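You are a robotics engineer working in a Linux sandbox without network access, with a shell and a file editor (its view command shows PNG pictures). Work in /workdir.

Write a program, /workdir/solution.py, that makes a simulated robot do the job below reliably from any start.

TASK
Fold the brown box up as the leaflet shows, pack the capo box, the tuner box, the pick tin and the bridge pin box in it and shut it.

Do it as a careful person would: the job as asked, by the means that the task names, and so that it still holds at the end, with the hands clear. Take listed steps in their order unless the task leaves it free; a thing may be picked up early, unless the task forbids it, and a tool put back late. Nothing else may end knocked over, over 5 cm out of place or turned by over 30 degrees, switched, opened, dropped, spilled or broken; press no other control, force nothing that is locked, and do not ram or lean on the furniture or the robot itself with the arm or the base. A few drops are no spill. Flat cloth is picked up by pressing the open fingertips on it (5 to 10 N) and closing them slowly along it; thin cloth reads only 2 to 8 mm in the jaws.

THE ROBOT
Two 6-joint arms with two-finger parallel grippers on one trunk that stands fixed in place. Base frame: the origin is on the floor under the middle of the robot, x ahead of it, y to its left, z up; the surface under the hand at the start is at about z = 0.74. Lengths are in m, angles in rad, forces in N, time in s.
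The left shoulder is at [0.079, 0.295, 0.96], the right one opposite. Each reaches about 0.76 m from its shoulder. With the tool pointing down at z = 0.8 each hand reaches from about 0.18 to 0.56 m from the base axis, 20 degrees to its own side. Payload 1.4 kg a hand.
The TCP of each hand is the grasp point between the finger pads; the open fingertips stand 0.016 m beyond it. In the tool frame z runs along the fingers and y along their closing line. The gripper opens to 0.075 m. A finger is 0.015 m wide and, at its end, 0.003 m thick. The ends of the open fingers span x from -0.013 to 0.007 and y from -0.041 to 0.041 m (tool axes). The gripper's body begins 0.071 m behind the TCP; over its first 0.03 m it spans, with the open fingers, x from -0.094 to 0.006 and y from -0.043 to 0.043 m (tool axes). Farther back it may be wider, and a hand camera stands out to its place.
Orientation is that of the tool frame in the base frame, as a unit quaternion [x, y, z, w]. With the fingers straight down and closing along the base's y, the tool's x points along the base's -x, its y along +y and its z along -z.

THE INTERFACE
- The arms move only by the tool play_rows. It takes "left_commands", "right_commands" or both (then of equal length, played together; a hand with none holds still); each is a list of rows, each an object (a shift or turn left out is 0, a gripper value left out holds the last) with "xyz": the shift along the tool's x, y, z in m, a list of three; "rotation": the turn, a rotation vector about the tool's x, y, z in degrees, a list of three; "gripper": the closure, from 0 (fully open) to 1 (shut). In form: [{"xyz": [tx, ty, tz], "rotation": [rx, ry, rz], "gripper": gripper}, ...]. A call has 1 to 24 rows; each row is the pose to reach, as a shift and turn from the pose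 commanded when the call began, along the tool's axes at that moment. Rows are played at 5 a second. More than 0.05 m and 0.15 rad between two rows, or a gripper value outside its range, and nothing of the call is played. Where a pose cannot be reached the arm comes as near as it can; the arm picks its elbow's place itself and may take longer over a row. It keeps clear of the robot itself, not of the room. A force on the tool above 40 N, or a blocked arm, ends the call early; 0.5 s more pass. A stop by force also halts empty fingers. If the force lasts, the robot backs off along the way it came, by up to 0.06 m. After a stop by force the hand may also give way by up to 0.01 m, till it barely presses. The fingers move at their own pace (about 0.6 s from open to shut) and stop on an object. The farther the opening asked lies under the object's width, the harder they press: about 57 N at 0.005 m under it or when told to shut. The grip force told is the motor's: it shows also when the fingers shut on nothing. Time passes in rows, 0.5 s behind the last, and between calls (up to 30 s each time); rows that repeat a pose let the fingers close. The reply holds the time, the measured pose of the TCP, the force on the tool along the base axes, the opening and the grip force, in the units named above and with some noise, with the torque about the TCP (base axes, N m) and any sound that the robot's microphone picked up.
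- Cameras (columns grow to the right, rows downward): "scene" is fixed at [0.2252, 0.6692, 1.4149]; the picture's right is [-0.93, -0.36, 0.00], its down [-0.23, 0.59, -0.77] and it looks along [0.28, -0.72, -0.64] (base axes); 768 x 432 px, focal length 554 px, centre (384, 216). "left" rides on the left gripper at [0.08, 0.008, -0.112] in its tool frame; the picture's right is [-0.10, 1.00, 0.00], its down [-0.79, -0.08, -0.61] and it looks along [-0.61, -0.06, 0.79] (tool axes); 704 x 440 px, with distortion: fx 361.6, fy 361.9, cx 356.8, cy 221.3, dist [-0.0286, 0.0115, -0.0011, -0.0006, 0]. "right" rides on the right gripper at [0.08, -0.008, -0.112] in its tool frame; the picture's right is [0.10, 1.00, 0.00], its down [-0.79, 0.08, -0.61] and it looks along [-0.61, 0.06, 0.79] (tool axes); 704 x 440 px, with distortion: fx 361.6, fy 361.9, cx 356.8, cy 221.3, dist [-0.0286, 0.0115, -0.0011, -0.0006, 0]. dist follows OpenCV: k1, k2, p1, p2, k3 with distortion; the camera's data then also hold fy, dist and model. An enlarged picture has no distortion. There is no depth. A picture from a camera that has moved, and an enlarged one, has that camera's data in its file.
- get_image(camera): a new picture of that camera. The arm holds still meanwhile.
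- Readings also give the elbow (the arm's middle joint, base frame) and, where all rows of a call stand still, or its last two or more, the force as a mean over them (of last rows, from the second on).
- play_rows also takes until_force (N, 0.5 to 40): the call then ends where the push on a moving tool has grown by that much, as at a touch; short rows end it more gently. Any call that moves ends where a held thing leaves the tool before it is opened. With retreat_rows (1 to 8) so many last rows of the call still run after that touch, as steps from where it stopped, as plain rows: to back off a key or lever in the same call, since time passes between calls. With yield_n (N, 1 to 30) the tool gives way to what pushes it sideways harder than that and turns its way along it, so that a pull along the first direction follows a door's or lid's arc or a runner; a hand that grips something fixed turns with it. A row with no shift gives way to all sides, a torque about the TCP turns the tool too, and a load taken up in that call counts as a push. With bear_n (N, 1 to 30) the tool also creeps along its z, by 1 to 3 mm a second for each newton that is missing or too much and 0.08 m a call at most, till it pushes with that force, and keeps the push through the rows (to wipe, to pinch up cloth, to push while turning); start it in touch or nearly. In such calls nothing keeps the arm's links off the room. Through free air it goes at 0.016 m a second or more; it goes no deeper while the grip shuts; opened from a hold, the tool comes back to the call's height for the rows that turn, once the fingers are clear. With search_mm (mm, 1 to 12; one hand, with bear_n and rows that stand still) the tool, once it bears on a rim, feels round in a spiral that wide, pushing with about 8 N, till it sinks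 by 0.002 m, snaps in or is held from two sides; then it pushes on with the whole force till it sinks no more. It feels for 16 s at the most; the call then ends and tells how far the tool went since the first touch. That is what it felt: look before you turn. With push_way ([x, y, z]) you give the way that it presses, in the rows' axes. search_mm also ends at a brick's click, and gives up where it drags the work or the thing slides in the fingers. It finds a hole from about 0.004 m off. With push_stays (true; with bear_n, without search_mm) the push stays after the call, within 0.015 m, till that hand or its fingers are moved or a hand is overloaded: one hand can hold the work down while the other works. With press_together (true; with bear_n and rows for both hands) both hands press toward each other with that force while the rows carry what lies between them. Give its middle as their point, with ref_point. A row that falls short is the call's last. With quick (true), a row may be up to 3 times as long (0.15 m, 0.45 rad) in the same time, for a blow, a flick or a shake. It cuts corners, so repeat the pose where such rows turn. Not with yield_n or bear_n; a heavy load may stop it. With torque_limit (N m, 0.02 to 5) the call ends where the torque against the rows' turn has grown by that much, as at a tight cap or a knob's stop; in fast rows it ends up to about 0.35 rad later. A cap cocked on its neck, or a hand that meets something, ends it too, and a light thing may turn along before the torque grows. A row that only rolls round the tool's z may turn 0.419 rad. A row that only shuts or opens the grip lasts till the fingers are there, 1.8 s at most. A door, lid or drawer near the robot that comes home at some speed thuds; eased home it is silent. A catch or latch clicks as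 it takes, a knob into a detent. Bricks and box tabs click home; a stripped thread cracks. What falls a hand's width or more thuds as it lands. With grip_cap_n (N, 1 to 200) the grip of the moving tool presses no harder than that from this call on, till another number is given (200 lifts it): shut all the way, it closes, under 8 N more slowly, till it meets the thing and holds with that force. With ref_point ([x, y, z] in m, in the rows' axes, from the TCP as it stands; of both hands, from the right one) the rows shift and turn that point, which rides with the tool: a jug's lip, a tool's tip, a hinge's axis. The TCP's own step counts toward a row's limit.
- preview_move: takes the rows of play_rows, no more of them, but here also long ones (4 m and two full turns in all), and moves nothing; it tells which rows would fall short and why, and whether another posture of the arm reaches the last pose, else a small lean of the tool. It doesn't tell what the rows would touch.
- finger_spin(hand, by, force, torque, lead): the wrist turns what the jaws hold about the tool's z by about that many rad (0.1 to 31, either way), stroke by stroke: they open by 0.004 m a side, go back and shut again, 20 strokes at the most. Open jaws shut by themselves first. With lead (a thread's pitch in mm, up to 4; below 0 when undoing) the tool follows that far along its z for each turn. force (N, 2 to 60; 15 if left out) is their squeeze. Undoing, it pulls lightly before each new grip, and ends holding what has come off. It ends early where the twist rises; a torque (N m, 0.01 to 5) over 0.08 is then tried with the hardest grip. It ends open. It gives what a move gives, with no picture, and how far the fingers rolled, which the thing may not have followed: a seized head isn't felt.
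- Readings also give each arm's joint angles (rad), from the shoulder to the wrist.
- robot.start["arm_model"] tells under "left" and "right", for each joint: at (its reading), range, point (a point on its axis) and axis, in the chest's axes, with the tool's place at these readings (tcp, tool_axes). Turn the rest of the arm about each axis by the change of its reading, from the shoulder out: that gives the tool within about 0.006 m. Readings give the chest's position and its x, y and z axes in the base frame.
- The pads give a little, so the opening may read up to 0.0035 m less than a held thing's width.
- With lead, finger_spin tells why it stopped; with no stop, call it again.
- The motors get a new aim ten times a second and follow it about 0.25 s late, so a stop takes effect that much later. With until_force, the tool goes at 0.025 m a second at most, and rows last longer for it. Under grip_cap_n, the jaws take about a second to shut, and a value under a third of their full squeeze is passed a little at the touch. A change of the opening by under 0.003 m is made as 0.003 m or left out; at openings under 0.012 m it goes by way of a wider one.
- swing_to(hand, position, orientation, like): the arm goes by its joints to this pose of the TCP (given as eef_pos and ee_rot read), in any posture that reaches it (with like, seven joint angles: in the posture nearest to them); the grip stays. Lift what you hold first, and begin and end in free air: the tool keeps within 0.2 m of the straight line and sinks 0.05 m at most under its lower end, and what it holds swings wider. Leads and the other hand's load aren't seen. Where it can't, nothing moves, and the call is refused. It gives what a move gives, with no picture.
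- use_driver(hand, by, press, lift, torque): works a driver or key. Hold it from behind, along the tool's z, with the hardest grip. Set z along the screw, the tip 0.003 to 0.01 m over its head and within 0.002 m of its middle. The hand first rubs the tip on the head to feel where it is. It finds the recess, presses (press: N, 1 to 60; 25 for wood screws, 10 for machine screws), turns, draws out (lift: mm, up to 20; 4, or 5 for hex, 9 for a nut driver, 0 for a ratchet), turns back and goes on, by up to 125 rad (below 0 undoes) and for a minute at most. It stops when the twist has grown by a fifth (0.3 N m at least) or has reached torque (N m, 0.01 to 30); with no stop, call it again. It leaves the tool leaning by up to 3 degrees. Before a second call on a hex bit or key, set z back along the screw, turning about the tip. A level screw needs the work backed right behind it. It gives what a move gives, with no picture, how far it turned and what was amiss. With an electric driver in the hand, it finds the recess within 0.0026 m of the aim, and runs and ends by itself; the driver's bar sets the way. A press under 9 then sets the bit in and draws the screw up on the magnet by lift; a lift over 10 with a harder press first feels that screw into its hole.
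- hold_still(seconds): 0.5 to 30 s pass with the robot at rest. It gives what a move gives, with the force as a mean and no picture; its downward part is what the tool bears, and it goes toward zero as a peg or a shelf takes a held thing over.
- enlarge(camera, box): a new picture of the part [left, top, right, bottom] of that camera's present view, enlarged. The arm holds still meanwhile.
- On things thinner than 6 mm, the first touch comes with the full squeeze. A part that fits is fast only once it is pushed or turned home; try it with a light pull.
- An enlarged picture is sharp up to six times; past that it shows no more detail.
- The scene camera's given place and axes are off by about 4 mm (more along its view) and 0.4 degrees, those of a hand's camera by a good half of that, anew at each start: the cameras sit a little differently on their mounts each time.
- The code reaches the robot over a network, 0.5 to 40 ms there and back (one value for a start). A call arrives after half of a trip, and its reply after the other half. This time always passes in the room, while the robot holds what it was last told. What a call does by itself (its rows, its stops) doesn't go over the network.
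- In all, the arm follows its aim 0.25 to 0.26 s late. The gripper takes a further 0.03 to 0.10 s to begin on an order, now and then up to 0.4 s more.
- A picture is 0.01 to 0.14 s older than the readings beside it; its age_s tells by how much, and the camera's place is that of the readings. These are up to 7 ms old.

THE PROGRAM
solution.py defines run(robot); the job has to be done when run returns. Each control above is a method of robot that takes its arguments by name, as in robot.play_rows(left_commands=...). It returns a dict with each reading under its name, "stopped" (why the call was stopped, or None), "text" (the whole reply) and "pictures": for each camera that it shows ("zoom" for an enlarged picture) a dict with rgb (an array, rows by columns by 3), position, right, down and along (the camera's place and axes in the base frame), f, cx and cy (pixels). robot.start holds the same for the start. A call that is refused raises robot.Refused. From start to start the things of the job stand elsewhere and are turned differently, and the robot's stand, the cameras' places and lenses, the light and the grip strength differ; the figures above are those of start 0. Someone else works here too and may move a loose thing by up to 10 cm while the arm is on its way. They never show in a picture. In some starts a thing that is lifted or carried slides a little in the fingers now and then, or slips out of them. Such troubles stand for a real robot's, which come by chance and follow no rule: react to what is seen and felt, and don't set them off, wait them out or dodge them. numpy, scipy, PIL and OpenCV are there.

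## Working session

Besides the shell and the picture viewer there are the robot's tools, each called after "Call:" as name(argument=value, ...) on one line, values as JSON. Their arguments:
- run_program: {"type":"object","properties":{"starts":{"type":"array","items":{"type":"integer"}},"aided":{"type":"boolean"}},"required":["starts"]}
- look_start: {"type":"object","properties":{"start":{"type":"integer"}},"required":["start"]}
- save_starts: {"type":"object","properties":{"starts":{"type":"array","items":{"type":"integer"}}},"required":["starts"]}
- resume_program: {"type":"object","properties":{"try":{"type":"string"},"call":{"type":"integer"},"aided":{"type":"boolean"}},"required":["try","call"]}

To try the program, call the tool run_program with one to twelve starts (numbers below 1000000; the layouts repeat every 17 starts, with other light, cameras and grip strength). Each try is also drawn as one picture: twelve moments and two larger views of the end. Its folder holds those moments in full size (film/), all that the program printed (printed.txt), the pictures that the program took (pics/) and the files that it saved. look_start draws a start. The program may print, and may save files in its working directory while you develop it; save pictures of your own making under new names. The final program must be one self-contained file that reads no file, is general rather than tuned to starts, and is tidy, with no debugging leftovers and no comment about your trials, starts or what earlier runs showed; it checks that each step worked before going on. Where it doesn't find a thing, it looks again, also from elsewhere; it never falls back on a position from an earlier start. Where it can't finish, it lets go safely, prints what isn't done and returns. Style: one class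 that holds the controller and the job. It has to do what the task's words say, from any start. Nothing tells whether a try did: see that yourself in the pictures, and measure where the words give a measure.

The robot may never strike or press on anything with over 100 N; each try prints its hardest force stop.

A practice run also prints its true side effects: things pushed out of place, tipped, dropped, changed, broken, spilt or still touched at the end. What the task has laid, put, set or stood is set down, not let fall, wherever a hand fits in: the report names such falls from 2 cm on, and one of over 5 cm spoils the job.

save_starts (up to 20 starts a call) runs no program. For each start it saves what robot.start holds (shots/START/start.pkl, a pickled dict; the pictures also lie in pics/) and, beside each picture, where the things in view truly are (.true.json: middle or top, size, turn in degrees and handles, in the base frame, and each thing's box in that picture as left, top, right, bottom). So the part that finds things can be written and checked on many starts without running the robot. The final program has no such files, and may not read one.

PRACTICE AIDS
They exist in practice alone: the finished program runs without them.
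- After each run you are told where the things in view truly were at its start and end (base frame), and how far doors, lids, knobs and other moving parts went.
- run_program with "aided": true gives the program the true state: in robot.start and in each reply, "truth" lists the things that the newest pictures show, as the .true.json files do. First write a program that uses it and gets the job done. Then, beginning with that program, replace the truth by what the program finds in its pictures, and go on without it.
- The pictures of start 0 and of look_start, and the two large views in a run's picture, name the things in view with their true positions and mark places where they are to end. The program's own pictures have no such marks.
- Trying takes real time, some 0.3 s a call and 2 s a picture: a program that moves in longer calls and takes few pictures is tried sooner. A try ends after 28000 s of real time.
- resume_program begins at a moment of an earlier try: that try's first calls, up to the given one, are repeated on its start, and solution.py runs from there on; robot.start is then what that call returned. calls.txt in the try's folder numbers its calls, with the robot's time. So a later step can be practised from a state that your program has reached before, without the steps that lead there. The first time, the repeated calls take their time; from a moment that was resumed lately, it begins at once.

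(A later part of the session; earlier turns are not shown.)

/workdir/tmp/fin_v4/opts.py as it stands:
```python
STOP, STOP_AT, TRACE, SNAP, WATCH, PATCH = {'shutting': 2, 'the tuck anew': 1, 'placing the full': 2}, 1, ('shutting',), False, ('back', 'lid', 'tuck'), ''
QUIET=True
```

```bash
cd /workdir && wc -l fin/*.py && cat fin/opts.py && cat fin/1geo.py
```

```text
  510 fin/1geo.py
  113 fin/2poses.py
  919 fin/3class.py
  171 fin/9dev.py
    2 fin/opts.py
 1715 total
STOP, STOP_AT, TRACE, SNAP, WATCH, PATCH = (), 1, (), False, (), ''
QUIET=True
"""Folds the brown mailer box as its leaflet shows, packs the four small things into it and shuts it.

The arms are first calibrated on the flat blank. After every step both hand cameras look at the box,
and a model of its fifteen panels is fitted to the pictures; that tells where the box is and what is
left to do.

Box frame: u runs from the front wall to the lid, v to the left, z up from the table. Spots on the box
are given in mm, poses in m, folds in degrees. Moves are written for the left hand (s = 1) and are
mirrored for the right one (s = -1).
"""
from contextlib import suppress

import cv2
import numpy as np
from scipy.ndimage import map_coordinates
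from scipy.optimize import least_squares
from scipy.spatial.transform import Rotation

# ---------------------------------------------------------------------------------------- the robot
HAND = {1: "left", -1: "right"}
TABLE = 0.74
BODY = 0.166  # how far ahead the robot's body hangs over the table
TOUCH = TABLE + 0.0016  # where a fingertip seems to be that presses lightly on the blank
DOWN = np.diag([-1.0, 1.0, -1.0])
MIRROR = np.diag([1.0, -1.0, 1.0, 1.0])
LIMITS = np.array([(-2.583, 3.019), (-1.536, 2.059), (0.035, 3.054), (-1.536, 1.536), (0.035, 3.107), (-2.059, 2.059)])
# The soft joints: stiffness (N m/rad), friction and sag (a fixed part and a part per N m), play and flex (per N m).
GAIN = np.array([80.0, 80, 80, 10, 10, 10])
STICK = np.radians([(0.26, 0.33, 0.75, 0.57, 0.55, 0.62), (0, 0.09, 0, 0.3, 0.9, 0)])
SAG = np.radians([(0.05, 0.15, -0.08, -0.1, 0.05, 0.05), (0, -0.03, 0, 0, -0.4, 0)])
PLAY = np.radians([0.17, 0.06, 0.02, 0.05, 0.04, 0.03])
FLEX = np.radians([0, 0.1, 0.05, 0.5, 0.4, 0])
MASSES = ((1.47, (0, 0, 0.13)), (0.98, (0.12, 0, 0.05)), (0.47, (0.03, 0, -0.05)), (0.4, (0, 0, 0)), (0.7, (-0.04, 0, -0.09)))
STRAIN = 0.112  # the farthest that a command may lie beyond the tool, lest the arm count as blocked
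OPEN = 75
TIP = np.array([0.0005, 0, 0.015])
CORNER = np.array([0.006, 0, 0.015])
SLACK = (0, 0, 0)
# A finger from tip to root (mm): the tool's z, the x of its far edge, its thickness.
FINGER = np.array([(15, -5, 2.5), (-12, -29, 6), (-33, -52, 14), (-44, -72, 20), (-52, -94, 24), (-62, -94, 24)])
# Capsules round an arm (mm): link, both ends, radius, and whether it rides on the fingers.
SHELL = ((4, (3, 1, 12), (0, 12, -52), 8, 1), (4, (-3, 1, 12), (-88, 12, -52), 8, 1), (4, (2, 12, -62), (-90, 12, -62), 14, 1),
         (4, (-44, -22, -80), (-44, 22, -80), 26, 0), (4, (-44, 0, -95), (-44, 0, -170), 32, 0),
         (4, (-44, 0, -123), (80, 0, -121), 9, 0), (4, (86, 0, -119), (88, 0, -122), 22, 0),
         (2, (-8, 0, 0), (9, 0, -60), 46, 0), (2, (6, 0, -50), (68, 0, -77), 37, 0), (1, (0, 0, 60), (250, 0, 62), 42, 0))
# Views for the calibration: the spot looked at (mm from the middle of the work place) and the hand's lean.
CALIBRATION = ((0, 20, 8, 8, 20), (40, 0, 45, 12, 0), (0, 0, 25, 10, -45), (-40, 30, 5, 30, 0), (-20, 20, 15, 35, 85),
               (40, 20, 6, 12, 115), (0, 0, 32, -3, 85), (60, 30, 38, 20, 45))

# ------------------------------------------------------------------------------------------ the box
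HALF = 1.4  # half the card's thickness; the creases lie at that depth
# Panel: its parent, a point and the axis of their crease, its outline on the flat blank (left half, or left one of a pair).
PANELS = {
    "floor": (None, None, None, [(-69.1, 0), (-69.1, 86.5), (69, 86.5), (69, 0)]),
    "front": ("floor", (-69.1, 0), (0, 1), [(-69.1, 0), (-69.1, 86.6), (-114.1, 86.6), (-114.1, 0)]),
    "top": ("front", (-114.1, 0), (0, 1), [(-114.1, 0), (-114.1, 82.6), (-120.9, 82.6), (-120.9, 0)]),
    "inner": ("top", (-120.9, 0), (0, 1), [(-120.9, 0), (-120.9, 82.6), (-162.3, 79.7), (-162.3, 64.5), (-165.2, 63),
                                           (-165.2, 31), (-162.3, 29), (-162.3, 0)]),
    "back": ("floor", (69, 0), (0, -1), [(69, 0), (69, 85.2), (114, 85.2), (114, 0)]),
    "lid": ("back", (114, 0), (0, -1), [(114, 0), (114, 81.8), (240, 81.8), (240, 0)]),
    "tuck": ("lid", (240, 0), (0, -1), [(240, 0), (240, 76.1), (276, 63.8), (276, 0)]),
    "side": ("floor", (0, 86.5), (1, 0), [(-65.7, 86.5), (-65.7, 130), (65.7, 130), (65.7, 86.5)]),
    "fear": ("side", (-65.7, 0), (0, 1), [(-65.7, 88.7), (-123.3, 88.7), (-123.3, 118.2), (-103.5, 128.1), (-65.7, 128.1)]),
    "bear": ("side", (65.7, 0), (0, -1), [(65.7, 88.7), (117.1, 88.7), (117.1, 118.2), (97.3, 128.1), (65.7, 128.1)]),
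    "wing": ("lid", (0, 81.8), (1, 0), [(119.7, 81.8), (121.4, 87.5), (126, 94.1), (134.3, 101.9), (145.7, 109.7),
                                        (159.2, 116.9), (219.2, 116.9), (233, 81.8)]),
}
PARTS = [(name, s) for name, panel in PANELS.items() for s in ((1, -1) if panel[3][0][1] else (0,))]
CREASES = PARTS[1:]
ROLLING = 0.405  # the least x of the box that leaves a hand room before its front wall
# Least and greatest x, y and yaw at which the arms work best on the flat blank, and on the tray's lid.
STATIONS = (((0.39, -0.04, -4), (0.405, 0.04, 4)), ((0.376, -0.03, -1), (0.384, 0.03, 1)))
# Thing: its size, the direction of its hue against the mat's (degrees) and the least strength of that hue, its row in the box.
ROWS = FORE, AFT = -26, 23
THINGS = {"capo box": ((72, 36, 18), 0, 0.32, FORE), "tuner box": ((62, 40, 18), 115, 0.28, AFT),
          "pick tin": ((55, 40, 16), 287, 0.5, AFT), "bridge pin box": ((50, 36, 16), 217, 0.2, FORE)}


# ----------------------------------------------------------------------------------------- geometry
def turn(vector):
    return cv2.Rodrigues(np.array(vector, float))[0]


def rot(axis, deg):
    return turn(np.radians(deg) * np.eye(3)["xyz".index(axis)])


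def rotvec(r):
    return Rotation.from_matrix(r).as_rotvec()


def pose(p=(0, 0, 0), r=np.eye(3)):
    t = np.eye(4)
    t[:3, :3], t[:3, 3] = r, p
    return t


def inv(t):
    return pose(-t[:3, :3].T @ t[:3, 3], t[:3, :3].T)


def carry(t, points):
    return np.asarray(points, float) @ t[:3, :3].T + t[:3, 3]


def nudged(t, step):
    return t @ pose(step[:3], turn(step[3:6]))


def between(a, b):
    """Shift and turn from one pose to another, along the first one's axes."""
    d = inv(a) @ b
    return np.r_[d[:3, 3], rotvec(d[:3, :3])]


def blend(a, b, share):
    return nudged(a, share * between(a, b))


def lying(x, y, yaw):
    return pose((x, y, TABLE), rot("z", yaw))


def place_of(t):
    return np.array([t[0, 3], t[1, 3], np.degrees(np.arctan2(t[1, 0], t[0, 0]))])


def mirrored(s, t):
    return MIRROR @ t @ MIRROR if s < 0 else t


def lean(side=0, front=0, spin=0):
    """Axes of a left hand that leans to its own side and to the front; spin 90 turns its camera to its own side."""
    return rot("y", -front) @ rot("x", -side) @ rot("z", -spin) @ DOWN


def at(spot, axes, point=TIP):
    """The tool pose with these axes that puts a point of the tool on a spot (mm)."""
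    return pose(np.array(spot) / 1000 - axes @ point, axes)


def moved(t, u=0, v=0, z=0):
    return pose(np.array([u, v, z]) / 1000) @ t


def drawn_back(t, mm):
    return t @ pose((0, 0, -mm / 1000))


def viewing(spot, axes, mm):
    """The tool pose with these axes whose camera sees a spot from that far, clear of the fingers."""
    return at(spot, axes, (0.08, 0.008, -0.112) + rot("y", -22)[:, 2] * mm / 1000)


def to(goal=None, push=None, gap=None):
    """A way point: pose, push (N, then N m) and opening (mm); what is left out stays as it was."""
    return goal, push, gap


def links(s, q):
    """Frames of upper arm, forearm, wrist, palm and tool for an arm's six joint angles."""
    d = np.degrees(q)
    upper = pose((0.06, 0.3 * s, 0.96), rot("z", -s * d[0])) @ pose((0.02, 0, 0), rot("y", d[1]))
    fore = upper @ pose((0, 0, 0.264), rot("y", d[2] - 90))
    wrist = fore @ pose((0.245, 0, 0.06), rot("y", d[3] - 90))
    palm = wrist @ pose((0, 0, -0.074), rot("x", s * (d[4] - 90)))
    return upper, fore, wrist, palm, palm @ pose(r=rot("z", s * d[5])) @ pose((-0.044, 0, -0.1663), DOWN)


def corrected(s, q, errors):
    """The tool's pose for joint angles, given the errors of the joints and of the shoulder's place."""
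    return pose(errors[12:]) @ links(s, q + errors[:6])[-1]


def joints_for(s, t):
    """Joint angles for a tool pose, and their least margin (rad) to a limit; below 0 it is out of reach."""
    w = carry(t, (-0.044, 0, -0.1663)) - (0.06, 0.3 * s, 0.96)
    bearing = np.arctan2(w[1], w[0])
    m = rot("z", -np.degrees(bearing)) @ t[:3, :3] @ DOWN
    pitch, yaw, roll = np.arctan2(m[0, 2], m[2, 2]), -np.arcsin(np.clip(m[1, 2], -1, 1)), np.arctan2(m[1, 0], m[1, 1])
    x, z = np.hypot(w[0], w[1]) - 0.02 + 0.074 * np.sin(pitch), w[2] + 0.074 * np.cos(pitch)
    a, b, span = 0.264, np.hypot(0.245, 0.06), np.hypot(x, z)
    bend = np.arccos(np.clip((span ** 2 - a * a - b * b) / (2 * a * b), -1, 1))
    shoulder = np.arctan2(x, z) - np.arctan2(b * np.sin(bend), a + b * np.cos(bend))
    elbow = bend + np.arctan2(0.06, 0.245)
    q = np.array([-s * bearing, shoulder, elbow, pitch + np.pi - shoulder - elbow, np.pi / 2 + s * yaw, s * roll])
    return q, min((q - LIMITS[:, 0]).min(), (LIMITS[:, 1] - q).min(), 5 * (a + b - 0.012 - span))


def ease(s, *poses):
    """The least margin (rad) that an arm has at these tool poses, as far as it matters."""
    angles, margins = zip(*(joints_for(s, t) for t in poses))
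    return min(*margins, *(1.9 - abs(q[5]) for q in angles), 0.3)


def within(s, q):
    """The tool pose at these joint angles, cut to what the arm can take."""
    return links(s, np.clip(q, LIMITS[:, 0] + (0.01, 0.01, 0.55, 0.01, 0.05, 0.01), LIMITS[:, 1] - 0.01))[-1]


def torques(s, q, push=np.zeros(6)):
    """Joint torques of the arm's own weight, and those that make a force and moment at the fingertips."""
    frames = upper, fore, wrist, palm, tool = links(s, q)
    points = np.array([(0.06, 0.3 * s, 0.96), upper[:3, 3], fore[:3, 3], wrist[:3, 3], palm[:3, 3], palm[:3, 3]])
    axes = np.array([(0, 0, -s), upper[:3, 1], upper[:3, 1], upper[:3, 1], s * palm[:3, 0], s * palm[:3, 2]])
    weight = np.zeros(6)
    for i, (frame, (mass, middle)) in enumerate(zip(frames, MASSES)):
        arm = carry(frame, middle) - points
        weight[:i + 2] -= 9.81 * mass * (axes[:, 0] * arm[:, 1] - axes[:, 1] * arm[:, 0])[:i + 2]
    return weight, np.cross(axes, carry(tool, TIP) - points) @ push[:3] + axes @ push[3:]


def finger_points(gap, which=(1, -1)):
    """Points along the fingers' edges, in the tool frame."""
    z = np.r_[np.arange(15, -33, -1.0), np.arange(-33, -63, -3.0)]
    far, thick = (np.interp(-z, -FINGER[:, 0], FINGER[:, k]) for k in (1, 2))
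    return np.vstack([np.column_stack([x + 0 * z, side * (gap / 2 + depth), z])
                      for side in which for x in (6, far, (6 + far) / 2) for depth in (0 * z, thick)]) / 1000


def hand_points(gap):
    """Points on the fingers, the gripper's body and the camera."""
    body = [(x, y, -75) for x in range(-94, 7, 20) for y in (-43, 0, 43)]
    camera = [(x, y, -112 + z) for x in (30, 65, 105) for y in (-22, 22) for z in (-20, 8)]
    return np.vstack([finger_points(gap)[::4], np.array(body + camera) / 1000])


def shell(s, q, gap):
    """Ends and radii of the capsules round an arm."""
    frames = links(s, q)
    parts = [(carry(frames[link], (np.array([a, b]) + (0, rides * gap / 2, 0)) * (1, side, 1) / 1000), radius / 1000)
             for link, a, b, radius, rides in SHELL for side in (1, -1)[:1 + rides]]
    return np.array([part[0] for part in parts]), np.array([part[1] for part in parts])


def folded(name, folds):
    """Carries the flat blank's points of a (left) panel to their place at these folds."""
    parent, point, axis, _ = PANELS[name]
    if parent is None:
        return np.eye(4)
    p, r = np.array([*point, HALF]) / 1000, turn(np.radians(folds.get(name, 0)) * np.array([*axis, 0]))
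    return folded(parent, folds) @ pose(p - r @ p, r)


def outline(name):
    points = np.array(PANELS[name][3], float)
    return points if points[0, 1] else np.vstack([points[1:-1], points[-2:0:-1] * (1, -1)])


def inside(polygon, points):
    a, b, x, y = polygon, np.roll(polygon, -1, 0), points[:, :1], points[:, 1:2]
    edge = a[:, 0] + (y - a[:, 1]) * (b[:, 0] - a[:, 0]) / (b[:, 1] - a[:, 1] + 1e-12)
    return (((a[:, 1] > y) != (b[:, 1] > y)) & (x < edge)).sum(1) % 2 == 1


def standoff(name, folds, points):
    """How far (mm) the nearest of these points stands off a panel's outer face."""
    local = carry(inv(folded(name, folds)), points) * 1000
    return -local[inside(outline(name), local), 2].max(initial=-99)


def against(name, folds, spot, axes, gap=0.0, finger=0, clear=0.0):
    """The tool pose with a fingertip over a spot of a panel, and that finger just touching the panel's outer face."""
    frame = folded(name, folds)
    t = frame @ at((*spot, 0), frame[:3, :3].T @ axes, TIP + (0, finger * (gap / 2 + 1) / 1000, 0))
    off = standoff(name, folds, carry(t, finger_points(gap, (finger,) if finger else (1, -1))))
    return moved(t, *frame[:3, 2] * (min(off, 0) - clear))


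def inward(name, folds):
    """The way (box frame) in which a push folds a panel further."""
    return folded(name, folds)[:3, 2]


def panel_frames(box, folds):
    """Frames of all panels, from the box's pose and the angles of its creases."""
    sides = {s: {name: angle for (name, side), angle in folds.items() if side in (0, s)} for s in (1, 0, -1)}
    return [box @ (MIRROR if s < 0 else np.eye(4)) @ folded(name, sides[s]) for name, s in PARTS]


def rim(name):
    """Points round a panel's edge (m) and the outward directions there."""
    corners, points, ways = outline(name), [], []
    for a, b in zip(corners, np.roll(corners, -1, 0)):
        length = np.linalg.norm(b - a)
        way = np.array([a[1] - b[1], b[0] - a[0]]) / length
        way *= -1 if inside(corners, ((a + b) / 2 + 0.2 * way)[None])[0] else 1
        for share in np.arange(2.5, length - 2, 4) / length:
            points.append((*(a + share * (b - a)), HALF))
            ways.append((*way, 0))
    return np.array(points) / 1000, np.array(ways)


OUTLINES = [outline(name) for name, _ in PARTS]
CORNERS = [np.column_stack([corners, np.full(len(corners), HALF)]) / 1000 for corners in OUTLINES]
RIMS = [rim(name) for name, _ in PARTS]


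# ----------------------------------------------------------------------------------------- pictures
def camera_pose(picture):
    u, _, v = np.linalg.svd(np.column_stack([picture[axis] for axis in ("right", "down", "along")]))
    return pose(picture["position"], u @ v)


def pixels(view, points):
    local = carry(inv(view["pose"]), points)
    return local[..., :2] / np.maximum(local[..., 2:], 0.01) * view["focal"] + view["centre"]


def rays(view, spots):
    return np.column_stack([(spots - view["centre"]) / view["focal"], np.ones(len(spots))]) @ view["pose"][:3, :3].T


def sample(image, spots):
    return map_coordinates(image, [spots[..., 1], spots[..., 0]], order=1)


def fill(mask, spots, value=1):
    cv2.fillPoly(mask, [np.round(np.clip(spots, -4000, 4000) * 8).astype(np.int32)], value, shift=3)


def hull(spots):
    return cv2.convexHull(spots.astype(np.float32))[:, 0]


def view_of(picture, where):
    """A picture without distortion, its colours told against the green mat's, and how like card each pixel is."""
    focal, centre = np.array([picture["f"], picture.get("fy") or picture["f"]]), np.array([picture["cx"], picture["cy"]])
    rgb = np.asarray(picture["rgb"], np.float32)
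    if picture.get("dist") is not None:
        rgb = cv2.undistort(rgb, np.vstack([np.column_stack([np.diag(focal), centre]), (0, 0, 1)]), np.array(picture["dist"]))
    rgb = cv2.GaussianBlur(rgb, (0, 0), 0.8) + 4
    hue, light = np.log(rgb[..., ::2] / rgb[..., 1:2]), rgb.mean(2)
    mat = (hue.mean(2) < -0.075) & (hue.mean(2) > -0.2) & (abs(hue[..., 0] + 0.08) < 0.13) & (light > 60)
    green = np.median(hue[mat], 0) if mat.sum() > 2000 else np.array([-0.1, -0.12])
    hue -= green
    depth = np.clip((hue - (0.24, -0.12)) @ (0.16, -0.26) / 0.093, 0, 1)
    off = np.linalg.norm(hue - (0.24, -0.12) - depth[..., None] * (0.16, -0.26), axis=2)
    card = np.clip((0.12 - off) / 0.05, -1, 1) * (light > 38)
    bare = (np.linalg.norm(hue, axis=2) < 0.1) & (light > 0.4 * np.median(light))
    other = cv2.morphologyEx(np.float32(~bare & (card < 0)), cv2.MORPH_OPEN, np.ones((5, 5)))
    return dict(pose=where, focal=focal, centre=centre, hue=hue, white=-green @ (1, 1j), light=light, card=np.float32(card), bare=np.float32(bare),
                other=other, free=np.ones_like(light))


def cluttered(views, points):
    """Which points may lie in something other than the box: one picture shows such a thing there, and none the bare mat."""
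    bare, other = (np.any([sample(view[kind], pixels(view, points)) > 0.5 for view in views], 0) for kind in ("bare", "other"))
    return other & ~bare


def hits(frames, origin, ways):
    """How far along each ray every panel is met."""
    found = np.full((len(frames), len(ways)), np.inf)
    for k, (frame, corners) in enumerate(zip(frames, OUTLINES)):
        start, way = carry(inv(frame), origin) * 1000, ways @ frame[:3, :3] * 1000
        far = (HALF - start[2]) / (way[:, 2] + 1e-9)
        met = (far > 0) & inside(corners + 0.4 * np.sign(corners - corners.mean(0)), start + far[:, None] * way)
        found[k, met] = far[met]
    return found


def covered(views, frames):
    """How well the panels' shadows in the pictures cover the card and nothing else."""
    corners, total = [carry(frame, points) for frame, points in zip(frames, CORNERS)], 0
    for view in views:
        card = view["card"][::2, ::2]
        mask = np.zeros(card.shape, np.uint8)
        for spots in np.split(pixels(view, np.vstack(corners)) / 2, np.cumsum([len(c) for c in corners])[:-1]):
            fill(mask, spots)
        total += cv2.sumElems(cv2.multiply(card, mask, dtype=cv2.CV_32F))[0]
    return total


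def contour(view, frames, reach):
    """The model's outline in a picture: panel and place of each point, its normal, and where card ends near it (else nan)."""
    owner = np.concatenate([np.full(len(points), k) for k, (points, _) in enumerate(RIMS)])
    local, ways = (np.vstack(part) for part in zip(*RIMS))
    axes, origins = np.array(frames)[owner, :3, :3], np.array(frames)[owner, :3, 3]

    def seen(points):
        return pixels(view, np.einsum("nij,nj->ni", axes, points) + origins)
    middle = seen(local)
    along = seen(local + np.cross(ways, (0, 0, 0.001))) - middle
    normal = along[:, ::-1] * (1, -1) / np.linalg.norm(along, axis=1)[:, None]
    normal *= np.sign(((seen(local + 0.001 * ways) - middle) * normal).sum(1))[:, None]
    local[:, 2] += np.sign(((seen(local + (0, 0, 0.001)) - middle) * normal).sum(1)) * HALF / 1000
    spots = seen(local)
    keep = np.all([sample(view["free"], spots + d * normal) > 0.99 for d in (-4, 0, 4)], 0)
    for d in (1.5, 4):
        keep &= np.isinf(hits(frames, view["pose"][:3, 3], rays(view, spots + d * normal)).min(0))
    owner, local, spots, normal = owner[keep], local[keep], spots[keep], normal[keep]
    steps = np.arange(-reach - 3, reach + 3.1, 0.5)
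    line = spots[:, None] + steps[:, None] * normal[:, None]
    red, card, steps = sample(view["hue"][..., 0], line), sample(view["card"], line), steps[6:-6]
    drop = (red[:, 4:-8] - red[:, 8:-4]) * (card[:, :-12] > -0.5) * (card[:, 12:] < 0)
    best = np.argmax(drop * np.exp(-0.5 * (steps / reach) ** 2), 1)
    near = np.maximum(drop, 0) ** 2 * (abs(steps - steps[best, None]) < 1.6)
    shift = np.where(near.max(1, initial=0) > 0.07 ** 2, near @ steps / (near.sum(1) + 1e-9), np.nan)
    return owner, local, normal, spots + shift[:, None] * normal


def misses(view, frames, marks):
    """How far (pixels) the model's outline points lie off the edges that were found for them."""
    owner, local, normal, found = marks
    frames = np.array(frames)[owner]
    return ((pixels(view, np.einsum("nij,nj->ni", frames[:, :3, :3], local) + frames[:, :3, 3]) - found) * normal).sum(1)


def fitted(model, start, spread, reaches):
    """Fits the numbers of a model (they give views and panel frames) to the edges.

    Gives the numbers, their inverse covariance in units of the spread, and each panel's share of outline found."""
    x = np.zeros(len(start))
    for reach in reaches:
        views, frames = model(start + x * spread)
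        marks = [contour(view, frames, reach) for view in views]

        def errors(numbers):
            views, frames = model(start + numbers * spread)
            return np.concatenate([misses(view, frames, mark) for view, mark in zip(views, marks)])
        error = errors(x)
        found = np.isfinite(error)
        slope = np.column_stack([errors(x + 0.01 * e) - error for e in np.eye(len(x))])[found] / 0.01
        error, step = error[found], np.zeros(len(x))
        for _ in range(6):
            weight = 1 / (max(0.6, reach / 5) ** 2 + (error + slope @ step) ** 2) / 2
            sureness = (slope.T * weight) @ slope + np.eye(len(x))
            step = -np.linalg.solve(sureness, slope.T @ (weight * error) + x)
        x += step
    owner, good = np.concatenate([mark[0] for mark in marks]), abs(np.nan_to_num(errors(x), nan=9)) < 1.5
    return start + x * spread, sureness, [np.bincount(owner, share, len(PARTS)) for share in (good, None)]


def find_blank(view):
    """Where the flat blank lies by one picture: x, y, yaw, and the share of it that is seen to match."""
    cell, best = 0.004, (0.4, 0, 0, -1)
    x, y = np.meshgrid(np.arange(-0.15, 1.0, cell), np.arange(-0.65, 0.65, cell), indexing="ij")
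    table = sample(view["card"], pixels(view, np.dstack([x, y, np.full_like(x, TABLE + 0.003)])))
    for yaw in np.arange(-44, 45, 2):
        shape = np.zeros((161, 161), np.uint8)
        for frame, corners in zip(panel_frames(lying(0, 0, yaw), {}), CORNERS):
            fill(shape, carry(frame, corners)[:, 1::-1] / cell + 80)
        score = cv2.matchTemplate(table, 2 * shape.astype(np.float32) - cv2.dilate(shape, np.ones((13, 13))), cv2.TM_CCORR)
        i, j = np.unravel_index(score.argmax(), score.shape)
        if score[i, j] / shape.sum() > best[3]:
            best = (x[i + 80, 0], y[0, j + 80], yaw, score[i, j] / shape.sum())
    return best


def searched(score, start, steps, ranges):
    """The numbers that score best: each is tried over its range, if it has one, and in ever finer steps."""
    best, top = np.array(start, float), score(start)
    for fineness in (1, 1, 0.4, 0.4, 0.15):
        for k, step in enumerate(steps):
            for values in (ranges[k] * (fineness == 1), best[k] + fineness * step * np.array([-2, -1, 1, 2] if step else [])):
                for value in values:
                    trial = np.r_[best[:k], value, best[k + 1:]]
                    gain = score(trial) - top
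                    if gain > 0:
                        best, top = trial, top + gain
    return best


def block(place, size):
    return carry(place, [np.multiply(size, (x, y, z)) / 1000 for x in (-0.5, 0.5) for y in (-0.5, 0.5) for z in (0, 1)])


def patches(view, name):
    """Outlines of the patches in a thing's colour: as it is, and as glare fades it toward white."""
    _, shade, strength, _ = THINGS[name]
    hue, way = view["hue"] @ (1, 1j), np.exp(1j * np.radians(shade))
    colour, white = hue / way, view["white"]
    pure = (colour.real > strength) & (abs(colour.imag) < 0.36 * colour.real)
    faded = (hue - white) * abs(2 * strength * way - white) / (2 * strength * way - white)
    faded = (faded.real > -0.05) & (abs(faded.imag) < 0.06 + 0.25 * faded.real) & (abs(hue) > 0.11)
    for mask in (pure, pure | faded):
        mask = np.uint8(mask & (view["light"] > 12) & (view["free"] > 0))
        mask = cv2.morphologyEx(cv2.morphologyEx(mask, cv2.MORPH_CLOSE, np.ones((3, 3))), cv2.MORPH_OPEN, np.ones((3, 3)))
        for patch in cv2.findContours(mask, cv2.RETR_EXTERNAL, cv2.CHAIN_APPROX_SIMPLE)[0]:
            x, y, width, height = cv2.boundingRect(patch)
            if pure[y:y + height, x:x + width].mean() > 0.05:
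                yield hull(patch[:, 0])


def resting(size, x, y, yaw, pitch=0):
    """The pose of a block with its lowest edge on the table."""
    return lying(x, y, yaw) @ pose((0, 0, abs(np.sin(np.radians(pitch))) * size[0] / 2000), rot("y", pitch))


def find_thing(view, name, propped=False):
    """The patch of a picture that is most like a thing: its misfit (mm), its pose, and its size as it lies (flat, on edge or propped up)."""
    length, width, height = THINGS[name][0]
    ways = np.array([(np.cos(a), np.sin(a)) for a in np.linspace(0, 2 * np.pi, 32, endpoint=False)]).T
    guesses = [(size, doubt, (yaw,)) for size, doubt in (((length, width, height), 0), ((length, height, width), 0.6)) for yaw in (0, 60, 120)]
    guesses += [((length, width, height), 0.8, (yaw, 35)) for yaw in range(0, 360 * propped, 60)]
    eye, best = view["pose"][:3, 3], (np.inf, None, None)
    for spots in patches(view, name):
        ray = rays(view, (spots.min(0) + spots.max(0))[None] / 2)[0]
        far = (TABLE + 0.01 - eye[2]) / ray[2]
        middle, mm = eye + far * ray, 1000 * far / view["focal"][0]
        if not (far > 0 and 0.1 < middle[0] < 0.8 and abs(middle[1]) < 0.6 and 400 < cv2.contourArea(spots) * mm ** 2 < 6000):
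            continue
        for size, doubt, angles in guesses:
            def errors(x):
                over = (spots @ ways).max(0) - (pixels(view, block(resting(size, *x), size)) @ ways).max(0)
                return (over - np.clip(over.mean(), -1, 2)) * mm
            fit = least_squares(errors, (*middle[:2], *angles), x_scale=[0.001] * 2 + [2] * len(angles), method="lm", max_nfev=60)
            best = min(best, (doubt + np.sqrt(np.mean(fit.fun ** 2)), resting(size, *fit.x), size), key=lambda match: match[0])
    return best
```

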